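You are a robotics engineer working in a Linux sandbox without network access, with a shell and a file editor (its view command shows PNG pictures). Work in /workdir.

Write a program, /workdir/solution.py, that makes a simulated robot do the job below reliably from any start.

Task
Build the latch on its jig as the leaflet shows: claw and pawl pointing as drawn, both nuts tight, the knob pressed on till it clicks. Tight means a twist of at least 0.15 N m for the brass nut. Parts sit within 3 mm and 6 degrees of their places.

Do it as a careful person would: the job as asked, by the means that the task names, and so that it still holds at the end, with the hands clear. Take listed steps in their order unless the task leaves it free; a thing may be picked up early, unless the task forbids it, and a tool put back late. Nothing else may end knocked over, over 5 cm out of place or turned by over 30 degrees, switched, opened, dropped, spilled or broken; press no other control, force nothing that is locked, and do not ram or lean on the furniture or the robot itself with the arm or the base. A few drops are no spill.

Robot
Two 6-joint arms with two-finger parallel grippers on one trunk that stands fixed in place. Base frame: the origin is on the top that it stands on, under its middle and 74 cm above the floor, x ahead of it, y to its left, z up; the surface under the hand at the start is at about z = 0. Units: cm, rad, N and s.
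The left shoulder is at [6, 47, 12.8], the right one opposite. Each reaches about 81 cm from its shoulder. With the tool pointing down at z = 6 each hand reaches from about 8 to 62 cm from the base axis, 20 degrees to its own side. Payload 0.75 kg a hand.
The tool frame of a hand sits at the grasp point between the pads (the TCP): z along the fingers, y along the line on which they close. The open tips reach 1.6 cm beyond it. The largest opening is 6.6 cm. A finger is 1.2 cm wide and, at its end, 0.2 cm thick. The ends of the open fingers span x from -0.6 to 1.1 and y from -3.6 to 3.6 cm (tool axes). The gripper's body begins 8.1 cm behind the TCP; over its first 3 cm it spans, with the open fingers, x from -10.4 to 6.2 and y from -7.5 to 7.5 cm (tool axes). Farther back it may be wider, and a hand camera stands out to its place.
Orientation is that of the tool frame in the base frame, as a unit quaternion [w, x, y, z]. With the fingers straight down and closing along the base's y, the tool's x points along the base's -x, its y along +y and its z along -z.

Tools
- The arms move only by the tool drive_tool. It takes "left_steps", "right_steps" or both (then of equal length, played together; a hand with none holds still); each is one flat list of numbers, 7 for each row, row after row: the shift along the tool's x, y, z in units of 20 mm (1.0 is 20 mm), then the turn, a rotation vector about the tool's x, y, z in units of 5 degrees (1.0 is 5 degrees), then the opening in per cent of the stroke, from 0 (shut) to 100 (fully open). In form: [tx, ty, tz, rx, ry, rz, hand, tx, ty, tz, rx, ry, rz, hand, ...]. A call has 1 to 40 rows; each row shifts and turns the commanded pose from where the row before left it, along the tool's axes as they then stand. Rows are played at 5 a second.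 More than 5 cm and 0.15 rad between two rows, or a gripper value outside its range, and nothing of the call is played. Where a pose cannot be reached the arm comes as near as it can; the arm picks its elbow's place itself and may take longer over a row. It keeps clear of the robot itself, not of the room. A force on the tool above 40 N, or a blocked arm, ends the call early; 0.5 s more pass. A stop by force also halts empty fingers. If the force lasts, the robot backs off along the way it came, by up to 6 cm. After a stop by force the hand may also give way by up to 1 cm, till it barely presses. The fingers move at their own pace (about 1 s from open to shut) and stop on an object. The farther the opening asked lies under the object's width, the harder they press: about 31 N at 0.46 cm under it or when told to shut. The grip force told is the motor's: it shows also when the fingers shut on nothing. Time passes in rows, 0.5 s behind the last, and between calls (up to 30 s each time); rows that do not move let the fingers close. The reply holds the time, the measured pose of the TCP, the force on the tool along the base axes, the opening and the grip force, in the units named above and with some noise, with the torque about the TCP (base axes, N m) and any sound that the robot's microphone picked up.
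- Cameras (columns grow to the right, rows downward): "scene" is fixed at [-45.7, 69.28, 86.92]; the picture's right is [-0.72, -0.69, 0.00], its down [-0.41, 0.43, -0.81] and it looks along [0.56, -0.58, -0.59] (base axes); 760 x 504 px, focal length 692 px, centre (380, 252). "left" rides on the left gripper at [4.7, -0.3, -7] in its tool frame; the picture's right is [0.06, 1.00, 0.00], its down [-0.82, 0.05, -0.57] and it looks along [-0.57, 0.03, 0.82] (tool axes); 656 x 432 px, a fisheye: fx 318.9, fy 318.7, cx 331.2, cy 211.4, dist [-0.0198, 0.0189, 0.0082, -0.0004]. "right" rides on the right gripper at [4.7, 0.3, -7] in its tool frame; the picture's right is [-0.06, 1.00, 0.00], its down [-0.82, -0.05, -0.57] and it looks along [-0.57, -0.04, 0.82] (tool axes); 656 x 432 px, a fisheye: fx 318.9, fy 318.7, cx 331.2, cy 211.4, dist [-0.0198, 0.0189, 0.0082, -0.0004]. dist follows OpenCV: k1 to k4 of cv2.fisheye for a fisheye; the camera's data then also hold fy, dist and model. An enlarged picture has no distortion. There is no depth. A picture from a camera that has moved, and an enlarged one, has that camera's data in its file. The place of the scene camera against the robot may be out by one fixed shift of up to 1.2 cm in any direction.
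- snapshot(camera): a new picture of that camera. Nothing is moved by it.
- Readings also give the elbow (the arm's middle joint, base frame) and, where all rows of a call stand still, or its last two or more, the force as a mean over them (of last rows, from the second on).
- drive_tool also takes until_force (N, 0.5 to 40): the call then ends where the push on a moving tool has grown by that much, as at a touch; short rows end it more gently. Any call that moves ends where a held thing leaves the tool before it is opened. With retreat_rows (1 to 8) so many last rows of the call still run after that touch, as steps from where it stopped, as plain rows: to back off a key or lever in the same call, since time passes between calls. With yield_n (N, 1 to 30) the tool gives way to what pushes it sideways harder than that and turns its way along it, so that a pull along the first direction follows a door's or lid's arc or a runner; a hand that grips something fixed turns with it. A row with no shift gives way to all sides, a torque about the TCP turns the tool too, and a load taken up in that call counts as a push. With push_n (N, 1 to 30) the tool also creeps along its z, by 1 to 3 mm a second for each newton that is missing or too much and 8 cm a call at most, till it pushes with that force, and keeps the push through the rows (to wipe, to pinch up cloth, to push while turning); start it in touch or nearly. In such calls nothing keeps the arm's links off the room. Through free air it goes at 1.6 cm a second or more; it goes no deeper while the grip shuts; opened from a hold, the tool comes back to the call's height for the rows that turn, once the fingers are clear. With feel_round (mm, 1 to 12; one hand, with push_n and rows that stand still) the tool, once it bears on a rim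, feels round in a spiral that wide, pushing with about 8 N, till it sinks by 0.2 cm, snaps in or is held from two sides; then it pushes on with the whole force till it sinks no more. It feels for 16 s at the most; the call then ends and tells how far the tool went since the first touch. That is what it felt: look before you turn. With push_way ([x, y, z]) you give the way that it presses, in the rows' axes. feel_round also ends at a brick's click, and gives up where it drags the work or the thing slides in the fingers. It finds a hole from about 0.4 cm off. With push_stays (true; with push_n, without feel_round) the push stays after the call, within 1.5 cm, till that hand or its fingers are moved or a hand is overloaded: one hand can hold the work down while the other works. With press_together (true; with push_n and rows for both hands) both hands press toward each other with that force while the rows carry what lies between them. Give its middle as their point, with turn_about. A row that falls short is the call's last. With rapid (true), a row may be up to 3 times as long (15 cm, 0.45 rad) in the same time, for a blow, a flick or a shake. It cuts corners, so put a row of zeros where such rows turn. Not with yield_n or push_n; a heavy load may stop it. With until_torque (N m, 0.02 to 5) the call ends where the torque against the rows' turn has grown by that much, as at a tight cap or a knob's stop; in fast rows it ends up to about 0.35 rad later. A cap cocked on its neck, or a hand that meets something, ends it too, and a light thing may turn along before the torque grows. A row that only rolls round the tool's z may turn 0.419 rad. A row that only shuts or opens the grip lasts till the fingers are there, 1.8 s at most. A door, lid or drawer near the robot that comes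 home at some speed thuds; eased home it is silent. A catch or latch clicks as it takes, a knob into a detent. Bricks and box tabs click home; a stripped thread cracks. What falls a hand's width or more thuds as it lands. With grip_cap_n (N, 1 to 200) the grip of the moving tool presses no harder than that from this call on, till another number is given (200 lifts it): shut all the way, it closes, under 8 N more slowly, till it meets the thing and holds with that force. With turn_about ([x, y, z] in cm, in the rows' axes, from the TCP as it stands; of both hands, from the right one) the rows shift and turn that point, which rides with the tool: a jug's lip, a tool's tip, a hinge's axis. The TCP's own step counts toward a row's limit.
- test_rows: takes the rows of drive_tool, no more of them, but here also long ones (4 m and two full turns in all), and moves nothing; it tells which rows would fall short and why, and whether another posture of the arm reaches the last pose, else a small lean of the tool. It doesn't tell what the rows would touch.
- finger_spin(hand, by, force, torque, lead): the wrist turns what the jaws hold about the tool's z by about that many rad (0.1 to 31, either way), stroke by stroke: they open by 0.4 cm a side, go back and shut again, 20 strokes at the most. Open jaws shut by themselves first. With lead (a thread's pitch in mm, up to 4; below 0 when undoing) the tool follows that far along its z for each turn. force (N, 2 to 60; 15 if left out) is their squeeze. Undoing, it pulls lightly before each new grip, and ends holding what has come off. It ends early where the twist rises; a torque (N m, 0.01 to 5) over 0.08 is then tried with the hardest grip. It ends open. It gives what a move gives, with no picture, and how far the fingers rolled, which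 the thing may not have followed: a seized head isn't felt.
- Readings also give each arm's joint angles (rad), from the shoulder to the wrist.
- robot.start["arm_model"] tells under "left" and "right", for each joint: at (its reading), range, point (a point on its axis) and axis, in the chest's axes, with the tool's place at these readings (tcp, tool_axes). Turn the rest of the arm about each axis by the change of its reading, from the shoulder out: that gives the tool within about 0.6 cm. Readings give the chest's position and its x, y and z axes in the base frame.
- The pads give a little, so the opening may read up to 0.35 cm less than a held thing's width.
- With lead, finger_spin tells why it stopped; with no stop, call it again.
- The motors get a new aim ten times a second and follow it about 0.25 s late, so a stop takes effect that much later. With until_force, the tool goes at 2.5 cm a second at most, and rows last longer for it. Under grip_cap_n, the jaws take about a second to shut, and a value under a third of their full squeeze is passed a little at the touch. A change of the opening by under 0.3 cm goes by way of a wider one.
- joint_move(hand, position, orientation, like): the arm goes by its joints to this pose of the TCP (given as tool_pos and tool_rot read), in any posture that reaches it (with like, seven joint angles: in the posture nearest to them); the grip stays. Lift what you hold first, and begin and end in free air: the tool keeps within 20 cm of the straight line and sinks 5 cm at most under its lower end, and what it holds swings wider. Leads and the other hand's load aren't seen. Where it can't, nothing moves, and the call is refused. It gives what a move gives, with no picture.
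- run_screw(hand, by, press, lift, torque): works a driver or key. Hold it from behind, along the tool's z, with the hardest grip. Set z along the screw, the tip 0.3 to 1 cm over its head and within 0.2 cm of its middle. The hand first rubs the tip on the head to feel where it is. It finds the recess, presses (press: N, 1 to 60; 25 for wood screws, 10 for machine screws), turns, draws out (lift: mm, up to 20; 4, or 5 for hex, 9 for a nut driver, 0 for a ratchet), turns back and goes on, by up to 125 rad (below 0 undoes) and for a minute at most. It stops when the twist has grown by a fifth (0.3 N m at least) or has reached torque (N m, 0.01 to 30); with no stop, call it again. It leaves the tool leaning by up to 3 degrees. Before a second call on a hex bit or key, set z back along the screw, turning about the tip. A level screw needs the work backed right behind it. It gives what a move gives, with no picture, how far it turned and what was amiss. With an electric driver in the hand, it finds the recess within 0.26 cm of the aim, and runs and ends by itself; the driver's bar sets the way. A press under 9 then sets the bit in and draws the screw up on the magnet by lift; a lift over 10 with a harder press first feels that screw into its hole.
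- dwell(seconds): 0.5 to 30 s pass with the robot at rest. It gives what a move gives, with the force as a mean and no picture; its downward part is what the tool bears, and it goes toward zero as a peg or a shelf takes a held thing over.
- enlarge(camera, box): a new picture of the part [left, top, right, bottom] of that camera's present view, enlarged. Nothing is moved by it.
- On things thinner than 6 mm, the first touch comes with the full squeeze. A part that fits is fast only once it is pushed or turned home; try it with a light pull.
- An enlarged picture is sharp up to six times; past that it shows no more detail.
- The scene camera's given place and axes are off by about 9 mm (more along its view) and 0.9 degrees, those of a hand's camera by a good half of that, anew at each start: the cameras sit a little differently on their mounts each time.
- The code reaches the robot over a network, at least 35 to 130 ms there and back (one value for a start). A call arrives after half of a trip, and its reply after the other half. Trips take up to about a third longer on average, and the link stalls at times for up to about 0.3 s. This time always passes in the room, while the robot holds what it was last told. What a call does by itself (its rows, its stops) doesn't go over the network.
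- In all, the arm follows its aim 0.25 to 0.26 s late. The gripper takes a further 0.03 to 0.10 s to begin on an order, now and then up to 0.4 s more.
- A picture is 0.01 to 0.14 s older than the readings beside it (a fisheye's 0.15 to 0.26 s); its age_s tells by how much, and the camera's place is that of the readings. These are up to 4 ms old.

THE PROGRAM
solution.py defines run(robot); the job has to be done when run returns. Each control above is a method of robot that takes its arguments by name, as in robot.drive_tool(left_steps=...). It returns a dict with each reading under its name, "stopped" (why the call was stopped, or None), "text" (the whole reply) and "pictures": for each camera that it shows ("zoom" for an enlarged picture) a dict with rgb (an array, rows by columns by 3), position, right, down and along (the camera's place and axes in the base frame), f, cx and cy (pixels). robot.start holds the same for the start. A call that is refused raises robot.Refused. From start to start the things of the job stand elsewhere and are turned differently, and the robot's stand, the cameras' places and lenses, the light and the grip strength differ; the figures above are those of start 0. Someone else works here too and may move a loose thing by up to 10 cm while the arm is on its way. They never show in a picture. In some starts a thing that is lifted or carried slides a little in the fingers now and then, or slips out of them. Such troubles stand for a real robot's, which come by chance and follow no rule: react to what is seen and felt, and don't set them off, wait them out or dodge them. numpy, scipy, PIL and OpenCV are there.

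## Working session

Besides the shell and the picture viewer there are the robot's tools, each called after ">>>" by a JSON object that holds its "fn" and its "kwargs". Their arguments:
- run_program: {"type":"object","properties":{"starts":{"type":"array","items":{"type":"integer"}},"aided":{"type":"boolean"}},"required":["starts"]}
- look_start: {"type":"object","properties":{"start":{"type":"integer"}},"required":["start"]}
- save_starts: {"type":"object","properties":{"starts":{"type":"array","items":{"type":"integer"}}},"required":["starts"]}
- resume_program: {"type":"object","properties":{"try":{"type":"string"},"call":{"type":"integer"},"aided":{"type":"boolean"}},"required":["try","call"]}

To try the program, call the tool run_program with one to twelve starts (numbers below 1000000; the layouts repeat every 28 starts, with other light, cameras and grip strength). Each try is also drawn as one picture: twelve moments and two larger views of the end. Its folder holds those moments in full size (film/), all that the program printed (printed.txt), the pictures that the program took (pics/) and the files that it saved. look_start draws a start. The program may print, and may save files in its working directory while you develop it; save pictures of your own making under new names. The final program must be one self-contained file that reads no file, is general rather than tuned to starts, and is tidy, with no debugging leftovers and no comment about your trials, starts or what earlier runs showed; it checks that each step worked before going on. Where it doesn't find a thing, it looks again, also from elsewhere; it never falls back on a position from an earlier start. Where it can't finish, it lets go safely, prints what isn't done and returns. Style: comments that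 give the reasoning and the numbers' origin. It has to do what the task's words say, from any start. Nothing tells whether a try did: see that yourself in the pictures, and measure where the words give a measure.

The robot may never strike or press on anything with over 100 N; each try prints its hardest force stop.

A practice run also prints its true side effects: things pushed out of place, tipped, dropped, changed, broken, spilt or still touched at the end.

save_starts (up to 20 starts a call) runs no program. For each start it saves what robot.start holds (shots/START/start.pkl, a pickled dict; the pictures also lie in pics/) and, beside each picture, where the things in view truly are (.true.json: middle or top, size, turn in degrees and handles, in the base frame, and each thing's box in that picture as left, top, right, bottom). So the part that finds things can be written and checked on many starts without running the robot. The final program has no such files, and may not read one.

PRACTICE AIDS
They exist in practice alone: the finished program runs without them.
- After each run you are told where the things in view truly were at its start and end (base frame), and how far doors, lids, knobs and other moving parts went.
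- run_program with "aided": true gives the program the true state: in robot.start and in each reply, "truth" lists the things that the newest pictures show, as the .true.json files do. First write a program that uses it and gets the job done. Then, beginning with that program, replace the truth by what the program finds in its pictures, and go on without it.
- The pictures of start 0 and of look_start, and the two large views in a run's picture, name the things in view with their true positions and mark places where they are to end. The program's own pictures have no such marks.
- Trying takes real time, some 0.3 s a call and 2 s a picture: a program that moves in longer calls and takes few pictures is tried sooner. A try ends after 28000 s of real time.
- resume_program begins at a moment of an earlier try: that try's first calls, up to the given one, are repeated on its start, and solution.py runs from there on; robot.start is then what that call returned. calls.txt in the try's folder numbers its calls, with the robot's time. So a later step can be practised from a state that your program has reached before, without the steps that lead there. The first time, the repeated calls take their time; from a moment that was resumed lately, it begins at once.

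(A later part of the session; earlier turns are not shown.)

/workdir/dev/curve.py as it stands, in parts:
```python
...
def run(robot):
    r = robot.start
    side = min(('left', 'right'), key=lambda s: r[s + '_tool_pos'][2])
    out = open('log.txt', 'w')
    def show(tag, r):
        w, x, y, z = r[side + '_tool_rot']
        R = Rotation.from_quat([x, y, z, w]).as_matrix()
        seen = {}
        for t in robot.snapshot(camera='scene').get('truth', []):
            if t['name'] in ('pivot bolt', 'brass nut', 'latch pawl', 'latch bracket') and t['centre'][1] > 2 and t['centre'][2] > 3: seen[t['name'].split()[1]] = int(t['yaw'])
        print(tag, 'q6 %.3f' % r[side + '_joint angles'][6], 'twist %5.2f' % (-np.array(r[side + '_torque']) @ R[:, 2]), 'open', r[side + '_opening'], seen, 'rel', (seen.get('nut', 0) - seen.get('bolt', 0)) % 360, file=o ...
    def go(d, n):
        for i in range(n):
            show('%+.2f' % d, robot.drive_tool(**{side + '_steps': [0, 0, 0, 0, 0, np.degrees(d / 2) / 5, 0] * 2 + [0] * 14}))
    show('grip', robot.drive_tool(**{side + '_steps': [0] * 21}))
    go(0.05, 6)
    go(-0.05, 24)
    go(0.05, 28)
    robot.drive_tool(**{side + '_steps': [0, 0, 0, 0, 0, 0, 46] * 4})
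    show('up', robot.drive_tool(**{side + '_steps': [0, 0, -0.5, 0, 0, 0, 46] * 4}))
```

>>> {"fn": "run_program", "kwargs": {"starts": [312,313,314,315,316,317,318,319,320,321,322,323]}}

```text
start 312: the program ran to its end; ended at 1076 s after 660 calls; force stops 0; side effects: none; picture: runs/053_start312/film.png
truly, at the start (base frame, cm): latch bracket middle [35.3, 29.9, 2.3], turned 170.0 degrees; pivot bolt middle [35.7, -13.7, 1.8], turned -112.0 degrees; pivot bolt middle [36.8, 14.4, 1.8], turned 59.0 degrees; forked claw middle [47.7, -32.6, 0.4], turned 172.0 degrees; latch pawl middle [36.1, -41.4, 1.0], turned 138.0 degrees; cover strap middle [32.3, -30.8, 1.4], turned -67.0 degrees; brass nut middle [10.1, 9.7, 0.8], turned -78.0 degrees; brass nut middle [45.3, -17.6, 0.8], turned 67.0 degrees; release knob middle [43.5, 8.7, 1.3], turned 101.0 degrees; bracket rest middle [32.5, 30.1, 0.6], turned -108.0 degrees; strap rest middle [32.3, -30.8, 0.6], turned -67.0 degrees; leaflet middle [62.4, -2.0, 13.3], turned -90.0 degrees
truly, at the end (base frame, cm): latch bracket middle [38.4, -2.0, 4.1], turned -89.0 degrees; pivot bolt middle [38.3, -5.7, 4.0], turned -91.0 degrees; pivot bolt middle [37.6, 1.1, 4.0], turned -34.0 degrees; forked claw middle [36.5, -5.5, 3.7], turned -90.0 degrees; latch pawl middle [38.9, 0.1, 4.3], turned -90.0 degrees; cover strap middle [37.9, -2.3, 4.3], turned -85.0 degrees; brass nut middle [37.6, 1.1, 5.3], turned -32.0 degrees; brass nut middle [38.3, -5.7, 5.3], turned -119.0 degrees; release knob middle [40.4, 2.9, 5.4], turned -169.0 degrees; bracket rest middle [32.5, 30.1, 0.6], turned -108.0 degrees; strap rest middle [32.1, -30.9, 0.6], turned -67.0 degrees

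start 313: the program ran to its end; ended at 1076 s after 632 calls; force stops 0; side effects: none; picture: runs/053_start313/film.png
truly, at the start (base frame, cm): latch bracket middle [28.5, 0.5, 1.6], turned -33.0 degrees; pivot bolt middle [20.5, 22.7, 1.8], turned 49.0 degrees; pivot bolt middle [39.0, 20.2, 1.8], turned -95.0 degrees; forked claw middle [23.4, -19.5, 0.4], turned -131.0 degrees; latch pawl middle [34.9, -30.4, 1.0], turned 42.0 degrees; cover strap middle [44.8, -18.9, 1.4], turned -113.0 degrees; brass nut middle [41.1, 15.2, 0.8], turned -69.0 degrees; brass nut middle [42.0, -8.7, 0.8], turned -142.0 degrees; release knob middle [26.7, 21.9, 1.3], turned -32.0 degrees; bracket rest middle [38.0, 30.0, 0.6], turned -90.0 degrees; strap rest middle [44.8, -18.9, 0.6], turned -113.0 degrees; leaflet middle [61.5, 4.3, 13.3], turned -93.0 degrees
truly, at the end (base frame, cm): latch bracket middle [38.5, 3.0, 4.1], turned -90.0 degrees; pivot bolt middle [37.6, 6.1, 4.0], turned 27.0 degrees; pivot bolt middle [38.3, -0.7, 4.0], turned -34.0 degrees; forked claw middle [36.5, -0.5, 3.7], turned -91.0 degrees; latch pawl middle [38.9, 5.2, 4.3], turned -90.0 degrees; cover strap middle [38.0, 2.7, 4.3], turned 96.0 degrees; brass nut middle [37.6, 6.1, 5.3], turned -36.0 degrees; brass nut middle [38.3, -0.7, 5.3], turned -161.0 degrees; release knob middle [40.4, 8.0, 5.4], turned 115.0 degrees; bracket rest middle [38.0, 30.0, 0.6], turned -90.0 degrees; strap rest middle [44.8, -19.0, 0.6], turned -113.0 degrees
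Beginning the step again: the bolt is not where it was.

start 314: the program ran to its end; ended at 970 s after 727 calls; force stops 0; side effects: none; picture: runs/053_start314/film.png
truly, at the start (base frame, cm): latch bracket middle [19.9, 9.2, 1.8], turned -116.0 degrees; pivot bolt middle [10.2, -4.2, 1.8], turned -18.0 degrees; pivot bolt middle [32.2, -6.8, 1.8], turned -62.0 degrees; forked claw middle [20.0, -49.7, 0.4], turned -22.0 degrees; latch pawl middle [24.3, -21.1, 1.0], turned -175.0 degrees; cover strap middle [22.9, -37.7, 1.4], turned -92.0 degrees; brass nut middle [5.4, -17.5, 0.8], turned 114.0 degrees; brass nut middle [30.9, -0.4, 0.8], turned 172.0 degrees; release knob middle [8.4, -13.2, 1.3], turned 112.0 degrees; leaflet middle [47.4, -7.0, 13.3], turned -90.0 degrees; bracket rest middle [16.5, 15.2, 0.6], turned -60.0 degrees; strap rest middle [22.9, -37.7, 0.6], turned -92.0 degrees
truly, at the end (base frame, cm): latch bracket middle [23.5, -6.9, 4.1], turned -90.0 degrees; pivot bolt middle [23.3, -10.7, 4.0], turned 145.0 degrees; pivot bolt middle [22.6, -3.9, 4.0], turned 148.0 degrees; forked claw middle [21.6, -10.5, 3.7], turned -91.0 degrees; latch pawl middle [23.9, -4.9, 4.3], turned -89.0 degrees; cover strap middle [22.9, -7.3, 4.3], turned -84.0 degrees; brass nut middle [22.6, -3.9, 5.3], turned 70.0 degrees; brass nut middle [23.3, -10.7, 5.3], turned 138.0 degrees; release knob middle [25.4, -2.1, 5.4], turned 171.0 degrees; strap rest middle [22.9, -37.7, 0.6], turned -92.0 degrees; bracket rest middle [16.4, 15.3, 0.6], turned -60.0 degrees; leaflet middle [47.4, -7.0, 13.3], turned -90.0 degrees

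start 315: the program ran to its end; ended at 1083 s after 752 calls; force stops 0; side effects: none; picture: runs/053_start315/film.png
truly, at the start (base frame, cm): latch bracket middle [21.3, 10.9, 1.1], turned -50.0 degrees; pivot bolt middle [34.8, 3.8, 1.8], turned 23.0 degrees; pivot bolt middle [46.3, -10.6, 1.8], turned -155.0 degrees; forked claw middle [28.8, -29.4, 0.4], turned -172.0 degrees; latch pawl middle [44.5, -44.4, 1.0], turned -70.0 degrees; cover strap middle [40.3, -22.4, 1.4], turned -99.0 degrees; brass nut middle [42.1, 4.8, 0.8], turned -164.0 degrees; brass nut middle [19.3, -16.5, 0.8], turned 171.0 degrees; release knob middle [45.9, -22.3, 1.3], turned -175.0 degrees; strap rest middle [40.3, -22.4, 0.6], turned -99.0 degrees; bracket rest middle [30.9, 17.7, 0.6], turned -91.0 degrees; leaflet middle [61.1, -7.4, 13.3], turned -86.0 degrees
truly, at the end (base frame, cm): latch bracket middle [38.4, -6.9, 4.1], turned -89.0 degrees; pivot bolt middle [38.3, -10.7, 4.0], turned -95.0 degrees; pivot bolt middle [37.6, -3.9, 4.0], turned 146.0 degrees; forked claw middle [36.5, -10.6, 3.7], turned -89.0 degrees; latch pawl middle [38.9, -4.9, 4.3], turned -90.0 degrees; cover strap middle [37.9, -7.3, 4.3], turned -84.0 degrees; brass nut middle [38.3, -10.7, 5.3], turned -168.0 degrees; brass nut middle [37.6, -3.9, 5.3], turned 49.0 degrees; release knob middle [40.4, -2.1, 5.4], turned -151.0 degrees; strap rest middle [40.2, -22.5, 0.6], turned -99.0 degrees; bracket rest middle [30.9, 17.7, 0.6], turned -91.0 degrees
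Beginning the step again: the knob is not where it was.

start 316: the program ran to its end; ended at 947 s after 606 calls; force stops 0; side effects: none; picture: runs/053_start316/film.png
truly, at the start (base frame, cm): latch bracket middle [22.9, 27.6, 1.6], turned -105.0 degrees; pivot bolt middle [29.8, 12.2, 1.8], turned -69.0 degrees; pivot bolt middle [20.7, 1.8, 1.8], turned 160.0 degrees; forked claw middle [25.9, -20.1, 0.4], turned 89.0 degrees; latch pawl middle [38.6, -44.7, 1.0], turned 130.0 degrees; cover strap middle [40.8, -26.5, 1.4], turned -125.0 degrees; brass nut middle [25.0, -37.7, 0.8], turned -98.0 degrees; brass nut middle [24.4, -29.2, 0.8], turned 20.0 degrees; release knob middle [37.1, 5.9, 1.3], turned -100.0 degrees; leaflet middle [53.1, 3.7, 13.3], turned -93.0 degrees; strap rest middle [40.8, -26.5, 0.6], turned -125.0 degrees; bracket rest middle [32.3, 27.6, 0.6], turned -54.0 degrees
truly, at the end (base frame, cm): latch bracket middle [33.4, -6.9, 4.1], turned -90.0 degrees; pivot bolt middle [33.3, -10.7, 4.0], turned -95.0 degrees; pivot bolt middle [32.6, -3.9, 4.0], turned -90.0 degrees; forked claw middle [31.6, -10.5, 3.7], turned -91.0 degrees; latch pawl middle [33.9, -4.9, 4.3], turned -89.0 degrees; cover strap middle [33.0, -7.3, 4.3], turned -84.0 degrees; brass nut middle [33.3, -10.7, 5.3], turned 20.0 degrees; brass nut middle [32.6, -3.9, 5.3], turned -14.0 degrees; release knob middle [35.4, -2.0, 5.4], turned -100.0 degrees; bracket rest middle [32.2, 27.6, 0.6], turned -54.0 degrees; strap rest middle [40.7, -26.5, 0.6], turned -125.0 degrees

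start 317: the program ran to its end; ended at 1078 s after 752 calls; force stops 0; side effects: none; picture: runs/053_start317/film.png
truly, at the start (base frame, cm): latch bracket middle [18.9, 23.2, 2.3], turned -91.0 degrees; pivot bolt middle [29.7, 20.2, 1.8], turned -67.0 degrees; pivot bolt middle [9.8, 4.8, 1.8], turned -102.0 degrees; forked claw middle [37.3, 11.2, 0.4], turned 45.0 degrees; latch pawl middle [15.5, -11.5, 1.0], turned 173.0 degrees; cover strap middle [29.7, -15.4, 1.4], turned -99.0 degrees; brass nut middle [17.6, 7.2, 0.8], turned -131.0 degrees; brass nut middle [15.8, -27.1, 0.8], turned -159.0 degrees; release knob middle [13.7, -1.3, 1.3], turned 115.0 degrees; strap rest middle [29.7, -15.4, 0.6], turned -99.0 degrees; leaflet middle [52.5, 4.7, 13.3], turned -90.0 degrees; bracket rest middle [14.8, 24.2, 0.6], turned -65.0 degrees
truly, at the end (base frame, cm): latch bracket middle [28.5, 3.0, 4.1], turned -91.0 degrees; pivot bolt middle [27.6, 6.1, 4.0], turned 26.0 degrees; forked claw middle [26.6, -0.5, 3.7], turned -91.0 degrees; latch pawl middle [28.9, 5.1, 4.3], turned -92.0 degrees; cover strap middle [27.9, 2.7, 4.3], turned 96.0 degrees; brass nut middle [27.6, 6.1, 5.3], turned 163.0 degrees; brass nut middle [28.3, -0.7, 5.3], turned -147.0 degrees; release knob middle [30.5, 7.8, 5.4], turned 144.0 degrees; bracket rest middle [14.7, 24.3, 0.6], turned -65.0 degrees; strap rest middle [29.7, -15.5, 0.6], turned -99.0 degrees
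Beginning the step again: the nut is not where it was.

start 318: the program ran to its end; ended at 1025 s after 628 calls; force stops 0; side effects: none; picture: runs/053_start318/film.png
truly, at the start (base frame, cm): latch bracket middle [26.9, 12.3, 2.0], turned 149.0 degrees; pivot bolt middle [11.4, -0.9, 1.8], turned -14.0 degrees; pivot bolt middle [41.4, -0.7, 1.8], turned -99.0 degrees; forked claw middle [20.2, -2.2, 0.4], turned 99.0 degrees; latch pawl middle [32.4, -22.2, 1.0], turned 22.0 degrees; cover strap middle [39.5, -36.6, 1.4], turned -72.0 degrees; brass nut middle [23.9, -17.7, 0.8], turned -100.0 degrees; brass nut middle [18.7, -12.3, 0.8], turned -25.0 degrees; release knob middle [26.3, -31.5, 1.3], turned 131.0 degrees; bracket rest middle [23.4, 17.7, 0.6], turned -99.0 degrees; strap rest middle [39.5, -36.6, 0.6], turned -72.0 degrees; leaflet middle [54.9, -15.3, 13.3], turned -87.0 degrees
truly, at the end (base frame, cm): latch bracket middle [33.4, -6.9, 4.1], turned -89.0 degrees; pivot bolt middle [32.6, -3.9, 4.0], turned -34.0 degrees; pivot bolt middle [33.3, -10.7, 4.0], turned 87.0 degrees; forked claw middle [31.6, -10.5, 3.7], turned -89.0 degrees; latch pawl middle [33.9, -4.9, 4.3], turned -92.0 degrees; cover strap middle [32.9, -7.3, 4.3], turned -84.0 degrees; brass nut middle [33.3, -10.7, 5.3], turned 47.0 degrees; brass nut middle [32.6, -3.9, 5.3], turned -133.0 degrees; release knob middle [35.4, -2.2, 5.4], turned -59.0 degrees; strap rest middle [39.4, -36.7, 0.6], turned -72.0 degrees; bracket rest middle [23.5, 17.8, 0.6], turned -97.0 degrees; leaflet middle [54.9, -15.3, 13.3], turned -87.0 degrees
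Beginning the step again: the claw has slipped out of the fingers.

start 319: the program ran to its end; ended at 1168 s after 833 calls; force stops 0; side effects: none; picture: runs/053_start319/film.png
truly, at the start (base frame, cm): latch bracket middle [22.0, 23.6, 1.6], turned -26.0 degrees; pivot bolt middle [12.7, -10.2, 1.8], turned -31.0 degrees; pivot bolt middle [39.1, 10.2, 1.8], turned -111.0 degrees; forked claw middle [44.4, -47.1, 0.4], turned 150.0 degrees; latch pawl middle [23.5, -45.6, 1.0], turned -6.0 degrees; cover strap middle [44.8, -34.7, 1.4], turned -112.0 degrees; brass nut middle [18.3, -1.5, 0.8], turned 64.0 degrees; brass nut middle [19.8, -11.1, 0.8], turned 97.0 degrees; release knob middle [31.6, -29.9, 1.3], turned -91.0 degrees; leaflet middle [56.2, -3.1, 13.3], turned -91.0 degrees; bracket rest middle [29.6, 26.1, 0.6], turned -66.0 degrees; strap rest middle [44.8, -34.7, 0.6], turned -112.0 degrees
truly, at the end (base frame, cm): latch bracket middle [33.4, -6.9, 4.1], turned -89.0 degrees; pivot bolt middle [32.6, -3.9, 4.0], turned 27.0 degrees; pivot bolt middle [33.3, -10.7, 4.0], turned 146.0 degrees; forked claw middle [31.6, -10.6, 3.7], turned -89.0 degrees; latch pawl middle [33.9, -4.9, 4.3], turned -90.0 degrees; cover strap middle [32.9, -7.3, 4.3], turned -84.0 degrees; brass nut middle [32.6, -3.9, 5.3], turned 66.0 degrees; brass nut middle [33.3, -10.7, 5.3], turned 108.0 degrees; release knob middle [35.4, -2.1, 5.4], turned -45.0 degrees; strap rest middle [44.7, -34.8, 0.6], turned -112.0 degrees; bracket rest middle [29.6, 26.1, 0.6], turned -66.0 degrees
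Beginning the step again: the right arm fell short.

start 320: the program ran to its end; ended at 1049 s after 691 calls; force stops 0; side effects: none; picture: runs/053_start320/film.png
truly, at the start (base frame, cm): latch bracket middle [30.4, 14.6, 1.1], turned -170.0 degrees; pivot bolt middle [24.2, -35.0, 1.8], turned -175.0 degrees; pivot bolt middle [21.9, -20.5, 1.8], turned 95.0 degrees; forked claw middle [12.3, -30.0, 0.4], turned 16.0 degrees; latch pawl middle [25.2, -53.5, 1.0], turned 161.0 degrees; cover strap middle [31.9, -28.5, 1.4], turned -115.0 degrees; brass nut middle [36.3, 4.7, 0.8], turned 56.0 degrees; brass nut middle [12.8, -13.4, 0.8], turned -171.0 degrees; release knob middle [18.6, -26.5, 1.3], turned -65.0 degrees; strap rest middle [31.9, -28.5, 0.6], turned -115.0 degrees; leaflet middle [57.4, -16.5, 13.3], turned -91.0 degrees
truly, at the end (base frame, cm): latch bracket middle [33.5, -11.9, 4.1], turned -90.0 degrees; pivot bolt middle [32.6, -8.9, 4.0], turned -154.0 degrees; pivot bolt middle [33.3, -15.7, 4.0], turned 85.0 degrees; forked claw middle [31.6, -15.5, 3.7], turned -91.0 degrees; latch pawl middle [33.9, -9.9, 4.3], turned -90.0 degrees; cover strap middle [32.9, -12.3, 4.3], turned 96.0 degrees; brass nut middle [33.3, -15.7, 5.3], turned -180.0 degrees; brass nut middle [32.6, -8.9, 5.3], turned 19.0 degrees; release knob middle [35.4, -7.1, 5.4], turned -81.0 degrees; strap rest middle [31.9, -28.5, 0.6], turned -115.0 degrees; leaflet middle [57.4, -16.5, 13.3], turned -91.0 degrees; bracket rest middle [21.8, 9.9, 0.6], turned -89.0 degrees
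Beginning the step again: the nut has slipped out of the fingers.

start 321: the program ran to its end; ended at 1027 s after 613 calls; force stops 0; side effects: none; picture: runs/053_start321/film.png
truly, at the start (base frame, cm): latch bracket middle [38.3, 36.1, 2.3], turned 141.0 degrees; pivot bolt middle [26.9, 10.8, 1.8], turned -156.0 degrees; pivot bolt middle [26.3, 4.9, 1.8], turned 58.0 degrees; forked claw middle [39.5, -27.4, 0.4], turned -78.0 degrees; latch pawl middle [25.7, -2.1, 1.0], turned -158.0 degrees; cover strap middle [30.7, -20.0, 1.4], turned -64.0 degrees; brass nut middle [16.9, -34.0, 0.8], turned 75.0 degrees; brass nut middle [41.0, 15.4, 0.8], turned -15.0 degrees; release knob middle [30.5, 19.6, 1.3], turned 177.0 degrees; strap rest middle [30.7, -20.0, 0.6], turned -64.0 degrees; bracket rest middle [35.8, 34.1, 0.6], turned -87.0 degrees; leaflet middle [61.0, 7.4, 13.3], turned -90.0 degrees
truly, at the end (base frame, cm): latch bracket middle [38.5, 3.0, 4.1], turned -91.0 degrees; pivot bolt middle [37.6, 6.1, 4.0], turned -34.0 degrees; pivot bolt middle [38.3, -0.7, 4.0], turned 27.0 degrees; forked claw middle [36.6, -0.6, 3.7], turned -90.0 degrees; latch pawl middle [38.9, 5.1, 4.3], turned -91.0 degrees; cover strap middle [37.9, 2.7, 4.3], turned -84.0 degrees; brass nut middle [38.3, -0.7, 5.3], turned -19.0 degrees; brass nut middle [37.6, 6.1, 5.3], turned 16.0 degrees; release knob middle [40.4, 7.9, 5.4], turned 12.0 degrees; bracket rest middle [35.8, 34.1, 0.6], turned -87.0 degrees; strap rest middle [30.6, -20.1, 0.6], turned -64.0 degrees

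start 322: the program ran to its end; ended at 1040 s after 648 calls; force stops 0; side effects: none; picture: runs/053_start322/film.png
truly, at the start (base frame, cm): latch bracket middle [18.7, 7.9, 1.5], turned -147.0 degrees; pivot bolt middle [41.6, 8.1, 1.8], turned 70.0 degrees; pivot bolt middle [30.0, 17.5, 1.8], turned -167.0 degrees; forked claw middle [20.4, 3.2, 0.4], turned 73.0 degrees; latch pawl middle [19.7, -32.2, 1.0], turned 141.0 degrees; cover strap middle [32.0, -12.4, 1.4], turned -70.0 degrees; brass nut middle [39.6, -14.7, 0.8], turned -90.0 degrees; brass nut middle [41.9, -35.3, 0.8], turned 131.0 degrees; release knob middle [7.3, -4.9, 1.3], turned -95.0 degrees; strap rest middle [32.0, -12.4, 0.6], turned -70.0 degrees; leaflet middle [57.4, 3.0, 13.3], turned -90.0 degrees; bracket rest middle [33.0, 30.0, 0.6], turned -90.0 degrees
truly, at the end (base frame, cm): latch bracket middle [33.5, 3.1, 4.1], turned -90.0 degrees; pivot bolt middle [33.3, -0.7, 4.0], turned 25.0 degrees; pivot bolt middle [32.6, 6.1, 4.0], turned 26.0 degrees; forked claw middle [31.6, -0.5, 3.7], turned -91.0 degrees; latch pawl middle [33.9, 5.2, 4.3], turned -89.0 degrees; cover strap middle [32.9, 2.7, 4.3], turned 96.0 degrees; brass nut middle [32.6, 6.1, 5.3], turned -96.0 degrees; brass nut middle [33.3, -0.7, 5.3], turned 169.0 degrees; release knob middle [35.4, 8.0, 5.4], turned -20.0 degrees; bracket rest middle [33.0, 30.0, 0.6], turned -90.0 degrees; strap rest middle [32.0, -12.5, 0.6], turned -70.0 degrees

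start 323: the program ran to its end; ended at 868 s after 554 calls; force stops 0; side effects: none; picture: runs/053_start323/film.png
truly, at the start (base frame, cm): latch bracket middle [42.2, 28.4, 2.3], turned -102.0 degrees; pivot bolt middle [34.3, -19.7, 1.8], turned -55.0 degrees; pivot bolt middle [25.6, -10.1, 1.8], turned 158.0 degrees; forked claw middle [16.0, 0.3, 0.4], turned -75.0 degrees; latch pawl middle [24.0, -16.8, 1.0], turned -173.0 degrees; cover strap middle [32.1, -30.9, 1.4], turned -57.0 degrees; brass nut middle [4.9, 11.4, 0.8], turned 12.0 degrees; brass nut middle [10.2, -26.5, 0.8], turned -33.0 degrees; release knob middle [18.2, -26.9, 1.3], turned -164.0 degrees; bracket rest middle [44.1, 24.6, 0.6], turned -113.0 degrees; strap rest middle [32.1, -30.9, 0.6], turned -57.0 degrees; leaflet middle [55.1, -7.9, 13.3], turned -89.0 degrees
truly, at the end (base frame, cm): latch bracket middle [33.5, -2.0, 4.1], turned -90.0 degrees; pivot bolt middle [32.6, 1.1, 4.0], turned 86.0 degrees; pivot bolt middle [33.3, -5.7, 4.0], turned -34.0 degrees; forked claw middle [31.6, -5.5, 3.7], turned -91.0 degrees; latch pawl middle [33.9, 0.1, 4.3], turned -90.0 degrees; cover strap middle [33.0, -2.3, 4.3], turned 96.0 degrees; brass nut middle [32.6, 1.1, 5.3], turned -111.0 degrees; brass nut middle [33.3, -5.7, 5.3], turned 44.0 degrees; release knob middle [35.4, 2.9, 5.4], turned 15.0 degrees; strap rest middle [32.1, -30.9, 0.6], turned -56.0 degrees; bracket rest middle [44.1, 24.6, 0.6], turned -112.0 degrees; leaflet middle [55.1, -7.9, 13.3], turned -89.0 degrees
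```

```bash
cd /workdir && awk 'NR>=290{d=$2-p; printf "%s:%s%.1f ", $1, substr($4,1,1), d} {p=$2}' runs/053_start316/calls.txt; echo; ls runs/053_start316 runs/053_start316/pics | tr '\n' ' ' | cut -c1-2500
```

```text
290:e0.1 291:d1.8 292:d1.1 293:e0.1 294:d1.4 295:d1.0 296:d1.1 297:d1.2 298:d1.3 299:d1.2 300:d1.2 301:d1.3 302:d1.2 303:e0.2 304:d2.1 305:d2.1 306:e0.1 307:t0.6 308:t0.2 309:t0.2 310:t0.1 311:t0.2 312:t0.1 313:t0.2 314:t0.1 315:t0.7 316:t0.2 317:t0.5 318:t0.1 319:t0.6 320:t0.1 321:t0.2 322:t0.1 323:t0.2 324:t0.2 325:d4.8 326:d1.3 327:e0.1 328:d2.1 329:d1.4 330:e0.2 331:d1.4 332:d1.3 333:d1.2 334:d1.4 335:d1.5 336:d2.6 337:e0.1 338:d3.7 339:e0.1 340:d1.7 341:d1.1 342:e0.1 343:d1.4 344:d1.0 345:d1.1 346:d1.2 347:d1.3 348:d1.2 349:d1.1 350:e0.1 351:d1.9 352:d1.1 353:d1.3 354:d1.3 355:d1.0 356:d1.0 357:d1.5 358:d3.4 359:d1.4 360:d1.0 361:d3.5 362:d1.2 363:d1.0 364:d1.1 365:d1.4 366:d3.5 367:d1.4 368:d1.0 369:d3.5 370:d1.2 371:d1.0 372:d1.1 373:d1.0 374:d0.9 375:d1.2 376:d1.0 377:d1.1 378:d1.4 379:d3.6 380:d1.8 381:d1.0 382:d3.5 383:d1.3 384:d1.0 385:d1.1 386:d1.4 387:d3.4 388:d1.7 389:d1.0 390:d3.4 391:d1.2 392:d1.1 393:d1.0 394:d1.6 395:d3.5 396:d1.4 397:d1.0 398:d3.5 399:d1.2 400:d1.0 401:d1.1 402:d1.6 403:d3.4 404:d1.5 405:d1.0 406:d3.4 407:d1.2 408:d1.1 409:d1.0 410:d1.4 411:d3.5 412:d1.4 413:d1.0 414:d3.5 415:d1.2 416:d1.1 417:d1.0 418:d1.6 419:d1.8 420:j0.9 421:d1.4 422:d1.2 423:d0.8 424:d1.3 425:d1.0 426:d1.1 427:d1.4 428:d1.4 429:d1.5 430:d1.4 431:d1.4 432:d1.5 433:d1.8 434:e0.1 435:d3.4 436:d1.6 437:e0.2 438:d4.5 439:d8.8 440:d1.7 441:e0.1 442:d2.1 443:d1.5 444:e0.1 445:d1.5 446:d1.2 447:d1.3 448:d1.4 449:d1.4 450:d2.7 451:e0.1 452:d5.9 453:e0.2 454:d1.8 455:d1.1 456:e0.1 457:d1.5 458:d1.0 459:d1.0 460:d1.3 461:d1.2 462:d1.2 463:d1.2 464:e0.2 465:d1.5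 466:d1.1 467:d1.0 468:e0.1 469:d1.5 470:d1.1 471:d1.0 472:d1.2 473:d1.3 474:d1.2 475:d1.1 476:e0.2 477:d2.1 478:d1.0 479:d2.3 480:d1.2 481:d1.1 482:d1.0 483:d1.6 484:d3.5 485:d1.4 486:d1.0 487:d3.4 488:d1.3 489:d1.0 490:d1.0 491:d1.5 492:d3.4 493:d1.5 494:d1.0 495:d3.5 496:d1.3 497:d1.0 498:d1.1 499:d1.6 500:d3.4 501:d1.5 502:d1.0 503:d3.5 504:d1.2 505:d1.0 506:d1.1 507:d1.4 508:d3.4 509:d1.5 510:d1.0 511:d3.4 512:d1.3 513:d1.0 514:d1.0 515:d1.5 516:d3.4 517:d1.6 518:d1.1 519:d3.5 520:d1.2 521:d1.1 522:d1.0 523:d1.7 524:d3.4 525:d1.5 526:d1.0 527:d3.4 528:d1.3 529:d1.0 530:d1.0 531:d1.9 532:d3.4 533:d1.5 534:d1.0 535:d3.5 536:d1.3 537:d1.0 538:d1.2 539:d1.4 540:d2.6 541:j0.9 542:d1.4 543:d1.2 544:d0.8 545:d1.3 546:d1.0 547:d1.1 548:d1.5 549:d1.4 550:d1.4 551:d1.5 552:d1.4 553:d1.5 554:d1.5 555:d1.4 556:d1.5 557:d1.8 558:e0.1 559:d4.2 560:d1.8 561:e0.2 562:d11.2 563:d6.9 564:d1.4 565:e0.2 566:d2.0 567:d1.4 568:e0.2 569:d1.4 570:d1.2 571:d1.2 572:d1.5 573:d1.6 574:d2.7 575:e0.1 576:d3.0 577:e0.1 578:d3.5 579:d1.1 580:e0.1 581:d2.4 582:d1.0 583:d1.1 584:d1.0 585:d1.3 586:d1.0 587:d1.0 588:e0.1 589:d2.3 590:d1.1 591:d1.0 592:d1.2 593:d1.3 594:d1.2 595:d1.3 596:d1.4 597:e0.1 598:d3.3 599:d1.2 600:d1.1 601:d1.5 602:d1.8 603:e0.1 604:d2.1 605:d7.3 606:d1.3 
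runs/053_start316: calls.txt film film.png pics printed.txt solution.py  runs/053_start316/pics: 000_left.json 000_left.png 000_right.json 000_right.png 000_scene.json 000_scene.png 003_zoom.json 003_zoom.png 007_zoom.json 007_zoom.png 010_zoom.json 010_zoom.png 012_zoom.json 012_zoom.png 015_zoom.json 015_zoom.png 017_zoom.json 017_zoom.png 021_zoom.json 021_zoom.png 024_zoom.json 024_zoom.png 026_zoom.json 026_zoom.png 029_zoom.json 029_zoom.png 032_zoom.json 032_zoom.png 034_zoom.json 034_zoom.png 039_zoom.json 039_zoom.png 043_zoom.json 043_zoom.png 047_zoom.json 047_zoom.png 053_zoom.json 053_zoom.png 056_zoom.json 056_zoom.png 065_zoom.json 065_zoom.png 067_zoom.json 067_zoom.png 071_zoom.json 071_zoom.png 080_zoom.json 080_zoom.png 083_zoom.json 083_zoom.png 086_zoom.json 086_zoom.png 089_zoom.json 089_zoom.png 097_zoom.json 097_zoom.png 099_zoom.json 099_zoom.png 103_zoom.json 103_zoom.png 112_zoom.json 112_zoom.png 116_zoom.json 116_zoom.png 125_zoom.json 125_zoom.png 133_zoom.json 133_zoom.png 142_zoom.json 142_zoom.png 146_zoom.json 146_zoom.png 156_zoom.json 156_zoom.png 161_zoom.json 161_zoom.png 170_zoom.json 170_zoom.png 174_zoom.json 174_zoom.png 179_zoom.json 179_zoom.png 182_zoom.json 182_zoom.png 190_zoom.json 190_zoom.png 192_zoom.json 192_zoom.png 196_zoom.json 196_zoom.png 203_zoom.json 203_zoom.png 207_zoom.json 207_zoom.png 217_zoom.json 217_zoom.png 221_zoom.json 221_zoom.png 230_zoom.json 230_zoom.png 234_zoom.json 234_zoom.png 237_zoom.json 237_zoom.png 242_zoom.json 242_zoom.png 245_zoom.json 245_zoom.png 253_zoom.json 253_zoom.png 255_zoom.json 255_zoom.png 258_zoom.json 258_zoom.png 267_zoom.json 267_zoom.png 272_zoom.json 272_zoom.png 276_zoom.json 276_zoom.png 279_zoom.json 279_zoom.png 282_zoom.json 282_zoom.png 290_zoom.json 290_zoom.png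 292_zoom.json 292_zoom.png 295_zoom.json 295_zoom.png 303_zoom.json 303_zoom.png 309_zoom.json 309_zoom.png 312_zoom.json 312_zoom.png 315_zoom.json 315_zoom.png 318_zoom.json 318_zoom.png 326_zoom.json 326_zoom.png 328_zoom.json 328_zoom.png 331_zoom.json 331_zoom.png 342_zoom.json 342_zoom.png 345_zoom.json 345_zoom.png 366_zoom.json 366_zoom.png 369_zoom.json 369_zoom.png 377_zoom.json 377_zoom.png 379_zoom.json 379_zoom.png 382_zoom.json 382_zoom.png 390_zoom.json 390_zoom.png 479_zoom.json 479_zoom.png 482_zoom.json 482_zoom.png 486_zoom.json 486_zoom.png 489_zoom.json 489_zoom.png 497_zoom.json 497_zoom.png 499_zoom.json 499_zoom.png 502_zoom.json 502_zoom.png 510_zoom.json 510_zoom.
```

View /workdir/runs/053_start316/film.png

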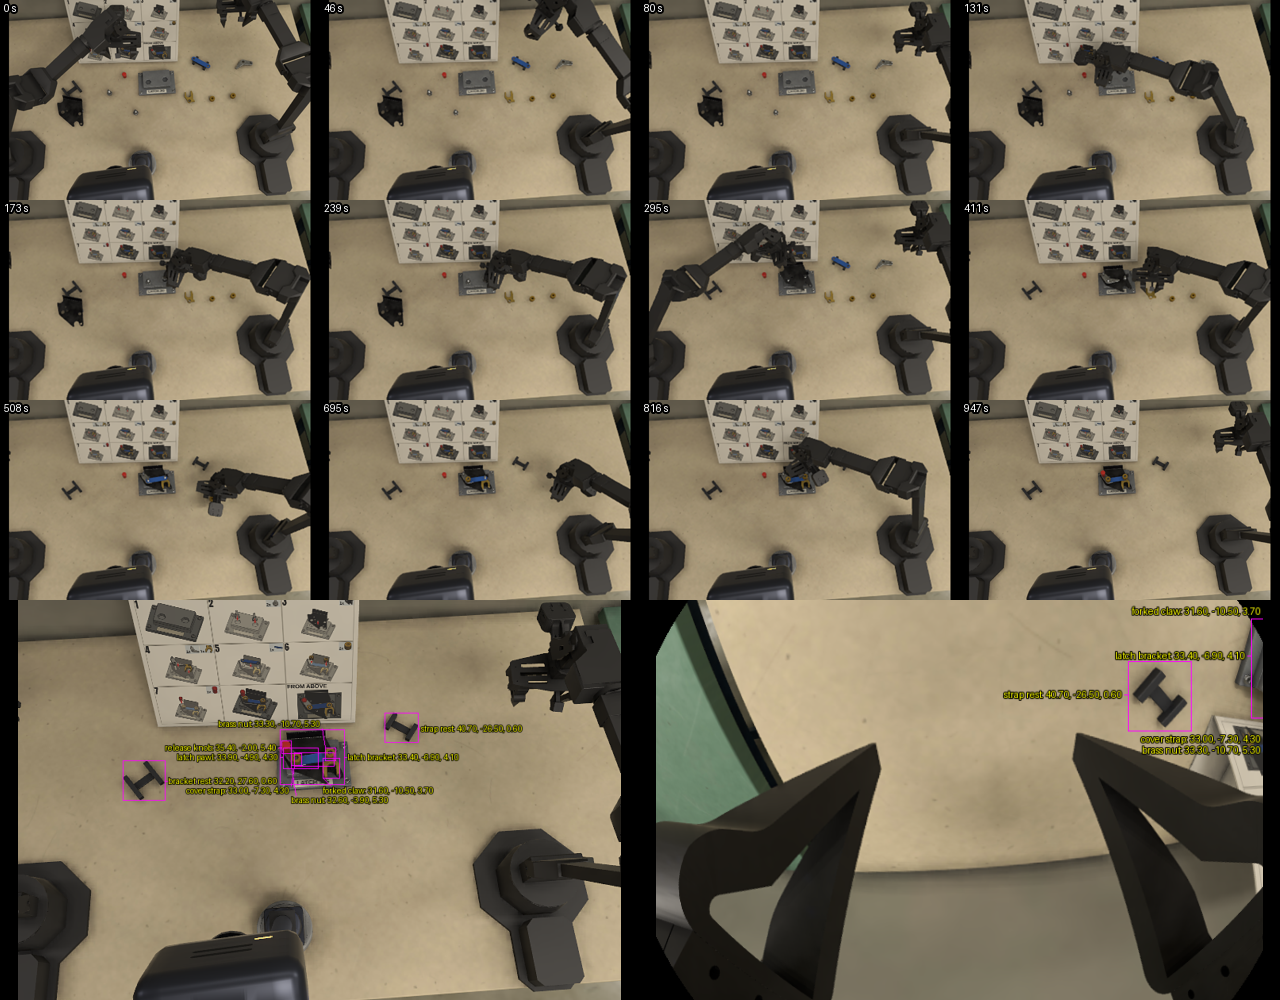

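```bash
cd /workdir && sed -e "s/and t\['centre'\]\[1\] > 2 and/and t['centre'][1] > -8 and/" -e "s/    go(0.05, 6)//" -e "s/go(-0.05, 24)/go(-0.05, 20)/" -e "s/go(0.05, 28)/go(0.05, 24)/" dev/curve.py > solution.py && tail -12 solution.py
```

```text
        for t in robot.snapshot(camera='scene').get('truth', []):
            if t['name'] in ('pivot bolt', 'brass nut', 'latch pawl', 'latch bracket') and t['centre'][1] > -8 and t['centre'][2] > 3: seen[t['name'].split()[1]] = int(t['yaw'])
        print(tag, 'q6 %.3f' % r[side + '_joint angles'][6], 'twist %5.2f' % (-np.array(r[side + '_torque']) @ R[:, 2]), 'open', r[side + '_opening'], seen, 'rel', (seen.get('nut', 0) - seen.get('bolt', 0)) % 360, file=out, flush=True)
    def go(d, n):
        for i in range(n):
            show('%+.2f' % d, robot.drive_tool(**{side + '_steps': [0, 0, 0, 0, 0, np.degrees(d / 2) / 5, 0] * 2 + [0] * 14}))
    show('grip', robot.drive_tool(**{side + '_steps': [0] * 21}))

    go(-0.05, 20)
    go(0.05, 24)
    robot.drive_tool(**{side + '_steps': [0, 0, 0, 0, 0, 0, 46] * 4})
    show('up', robot.drive_tool(**{side + '_steps': [0, 0, -0.5, 0, 0, 0, 46] * 4}))
```

>>> {"fn": "resume_program", "kwargs": {"try": "053_start316", "call": 431, "aided": true}}

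```text
start 316: the program ran to its end; ended at 733 s after 93 calls; force stops 0; side effects: none; picture: runs/054_start316/film.png
truly, at the start (base frame, cm): latch bracket middle [22.9, 27.6, 1.6], turned -105.0 degrees; pivot bolt middle [29.8, 12.2, 1.8], turned -69.0 degrees; pivot bolt middle [20.7, 1.8, 1.8], turned 160.0 degrees; forked claw middle [25.9, -20.1, 0.4], turned 89.0 degrees; latch pawl middle [38.6, -44.7, 1.0], turned 130.0 degrees; cover strap middle [40.8, -26.5, 1.4], turned -125.0 degrees; brass nut middle [25.0, -37.7, 0.8], turned -98.0 degrees; brass nut middle [24.4, -29.2, 0.8], turned 20.0 degrees; release knob middle [37.1, 5.9, 1.3], turned -100.0 degrees; leaflet middle [53.1, 3.7, 13.3], turned -93.0 degrees; strap rest middle [40.8, -26.5, 0.6], turned -125.0 degrees; bracket rest middle [32.3, 27.6, 0.6], turned -54.0 degrees
truly, at the end (base frame, cm): latch bracket middle [33.4, -6.9, 4.1], turned -90.0 degrees; pivot bolt middle [33.3, -10.7, 4.0], turned -90.0 degrees; pivot bolt middle [32.6, -3.9, 4.0], turned -92.0 degrees; forked claw middle [31.5, -10.5, 3.7], turned -91.0 degrees; latch pawl middle [33.9, -4.9, 4.3], turned -89.0 degrees; cover strap middle [32.9, -7.3, 4.3], turned -85.0 degrees; brass nut middle [25.0, -37.7, 0.8], turned -98.0 degrees; brass nut middle [32.6, -3.9, 5.3], turned -20.0 degrees; release knob middle [37.1, 5.9, 1.3], turned -100.0 degrees; leaflet middle [53.1, 3.7, 13.3], turned -93.0 degrees; strap rest middle [40.7, -26.5, 0.6], turned -125.0 degrees; bracket rest middle [32.2, 27.6, 0.6], turned -54.0 degrees
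```

```bash
cd /workdir && cp old/final_053.py solution.py && cat runs/054_start316/log.txt | tr -d "'{}" | cut -c1-200
```

```text
grip q6 -1.044 twist  0.33 open 1.92 bracket: -90, bolt: -90, pawl: -89, nut: -15 rel 75
-0.05 q6 -1.051 twist -0.01 open 1.92 bracket: -90, bolt: -90, pawl: -89, nut: -15 rel 75
-0.05 q6 -1.093 twist -0.16 open 1.94 bracket: -89, bolt: -89, pawl: -89, nut: -14 rel 75
-0.05 q6 -1.133 twist -0.24 open 1.93 bracket: -89, bolt: -89, pawl: -88, nut: -13 rel 76
-0.05 q6 -1.168 twist -0.31 open 1.94 bracket: -88, bolt: -88, pawl: -88, nut: -13 rel 75
-0.05 q6 -1.227 twist -0.27 open 1.94 bracket: -88, bolt: -88, pawl: -87, nut: -10 rel 78
-0.05 q6 -1.278 twist -0.27 open 1.94 bracket: -88, bolt: -88, pawl: -87, nut: -7 rel 81
-0.05 q6 -1.330 twist -0.21 open 1.94 bracket: -88, bolt: -88, pawl: -87, nut: -4 rel 84
-0.05 q6 -1.381 twist -0.17 open 1.94 bracket: -88, bolt: -88, pawl: -87, nut: -1 rel 87
-0.05 q6 -1.436 twist -0.15 open 1.94 bracket: -88, bolt: -88, pawl: -87, nut: 2 rel 90
-0.05 q6 -1.489 twist -0.15 open 1.94 bracket: -88, bolt: -88, pawl: -87, nut: 5 rel 93
-0.05 q6 -1.539 twist -0.14 open 1.94 bracket: -88, bolt: -88, pawl: -87, nut: 8 rel 96
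-0.05 q6 -1.595 twist -0.08 open 1.94 bracket: -88, bolt: -88, pawl: -87, nut: 11 rel 99
-0.05 q6 -1.646 twist -0.10 open 1.94 bracket: -88, bolt: -88, pawl: -87, nut: 14 rel 102
-0.05 q6 -1.695 twist -0.09 open 1.94 bracket: -88, bolt: -88, pawl: -87, nut: 17 rel 105
-0.05 q6 -1.751 twist -0.06 open 1.94 bracket: -88, bolt: -88, pawl: -88, nut: 20 rel 108
-0.05 q6 -1.803 twist -0.11 open 1.94 bracket: -89, bolt: -88, pawl: -88, nut: 23 rel 111
-0.05 q6 -1.850 twist -0.05 open 1.94 bracket: -89, bolt: -88, pawl: -88, nut: 26 rel 114
-0.05 q6 -1.897 twist -0.08 open 1.94 bracket: -89, bolt: -88, pawl: -88, nut: 29 rel 117
-0.05 q6 -1.946 twist -0.06 open 1.94 bracket: -89, bolt: -88, pawl: -88, nut: 31 rel 119
-0.05 q6 -2.002 twist -0.04 open 1.94 bracket: -89, bolt: -87, pawl: -88, nut: 35 rel 122
+0.05 q6 -1.963 twist  0.03 open 1.94 bracket: -89, bolt: -88, pawl: -88, nut: 33 rel 121
+0.05 q6 -1.918 twist  0.03 open 1.94 bracket: -89, bolt: -88, pawl: -88, nut: 30 rel 118
+0.05 q6 -1.869 twist  0.03 open 1.94 bracket: -89, bolt: -88, pawl: -88, nut: 27 rel 115
+0.05 q6 -1.819 twist  0.06 open 1.94 bracket: -89, bolt: -89, pawl: -88, nut: 24 rel 113
+0.05 q6 -1.772 twist  0.05 open 1.94 bracket: -89, bolt: -89, pawl: -88, nut: 22 rel 111
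+0.05 q6 -1.719 twist  0.05 open 1.94 bracket: -89, bolt: -89, pawl: -88, nut: 19 rel 108
+0.05 q6 -1.672 twist  0.06 open 1.94 bracket: -89, bolt: -89, pawl: -88, nut: 16 rel 105
+0.05 q6 -1.620 twist  0.08 open 1.94 bracket: -90, bolt: -90, pawl: -89, nut: 14 rel 104
+0.05 q6 -1.578 twist  0.06 open 1.94 bracket: -90, bolt: -91, pawl: -89, nut: 11 rel 102
+0.05 q6 -1.525 twist  0.12 open 1.93 bracket: -90, bolt: -91, pawl: -89, nut: 9 rel 100
+0.05 q6 -1.477 twist  0.13 open 1.93 bracket: -90, bolt: -91, pawl: -89, nut: 6 rel 97
+0.05 q6 -1.424 twist  0.12 open 1.93 bracket: -90, bolt: -91, pawl: -89, nut: 3 rel 94
+0.05 q6 -1.375 twist  0.22 open 1.93 bracket: -90, bolt: -91, pawl: -89, nut: 1 rel 92
+0.05 q6 -1.333 twist  0.23 open 1.93 bracket: -90, bolt: -91, pawl: -89, nut: -2 rel 89
+0.05 q6 -1.285 twist  0.21 open 1.93 bracket: -90, bolt: -91, pawl: -89, nut: -4 rel 87
+0.05 q6 -1.239 twist  0.26 open 1.93 bracket: -90, bolt: -91, pawl: -89, nut: -6 rel 85
+0.05 q6 -1.189 twist  0.29 open 1.93 bracket: -90, bolt: -91, pawl: -89, nut: -9 rel 82
+0.05 q6 -1.147 twist  0.28 open 1.94 bracket: -90, bolt: -92, pawl: -89, nut: -11 rel 81
+0.05 q6 -1.105 twist  0.34 open 1.94 bracket: -90, bolt: -92, pawl: -89, nut: -13 rel 79
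+0.05 q6 -1.056 twist  0.37 open 1.94 bracket: -90, bolt: -92, pawl: -89, nut: -15 rel 77
+0.05 q6 -1.005 twist  0.39 open 1.93 bracket: -90, bolt: -92, pawl: -89, nut: -17 rel 75
+0.05 q6 -0.951 twist  0.39 open 1.94 bracket: -90, bolt: -92, pawl: -89, nut: -19 rel 73
+0.05 q6 -0.901 twist  0.38 open 1.97 bracket: -90, bolt: -92, pawl: -89, nut: -20 rel 72
+0.05 q6 -0.845 twist  0.31 open 2.0 bracket: -90, bolt: -92, pawl: -89, nut: -20 rel 72
up q6 -0.810 twist  0.04 open 2.99 bracket: -90, bolt: -92, pawl: -89, nut: -20 rel 72
```

```bash
cd /workdir && md5sum solution.py old/final_053.py
```

```text
4d1232ec7575bc235b16d8e8886e7131  solution.py
4d1232ec7575bc235b16d8e8886e7131  old/final_053.py
```

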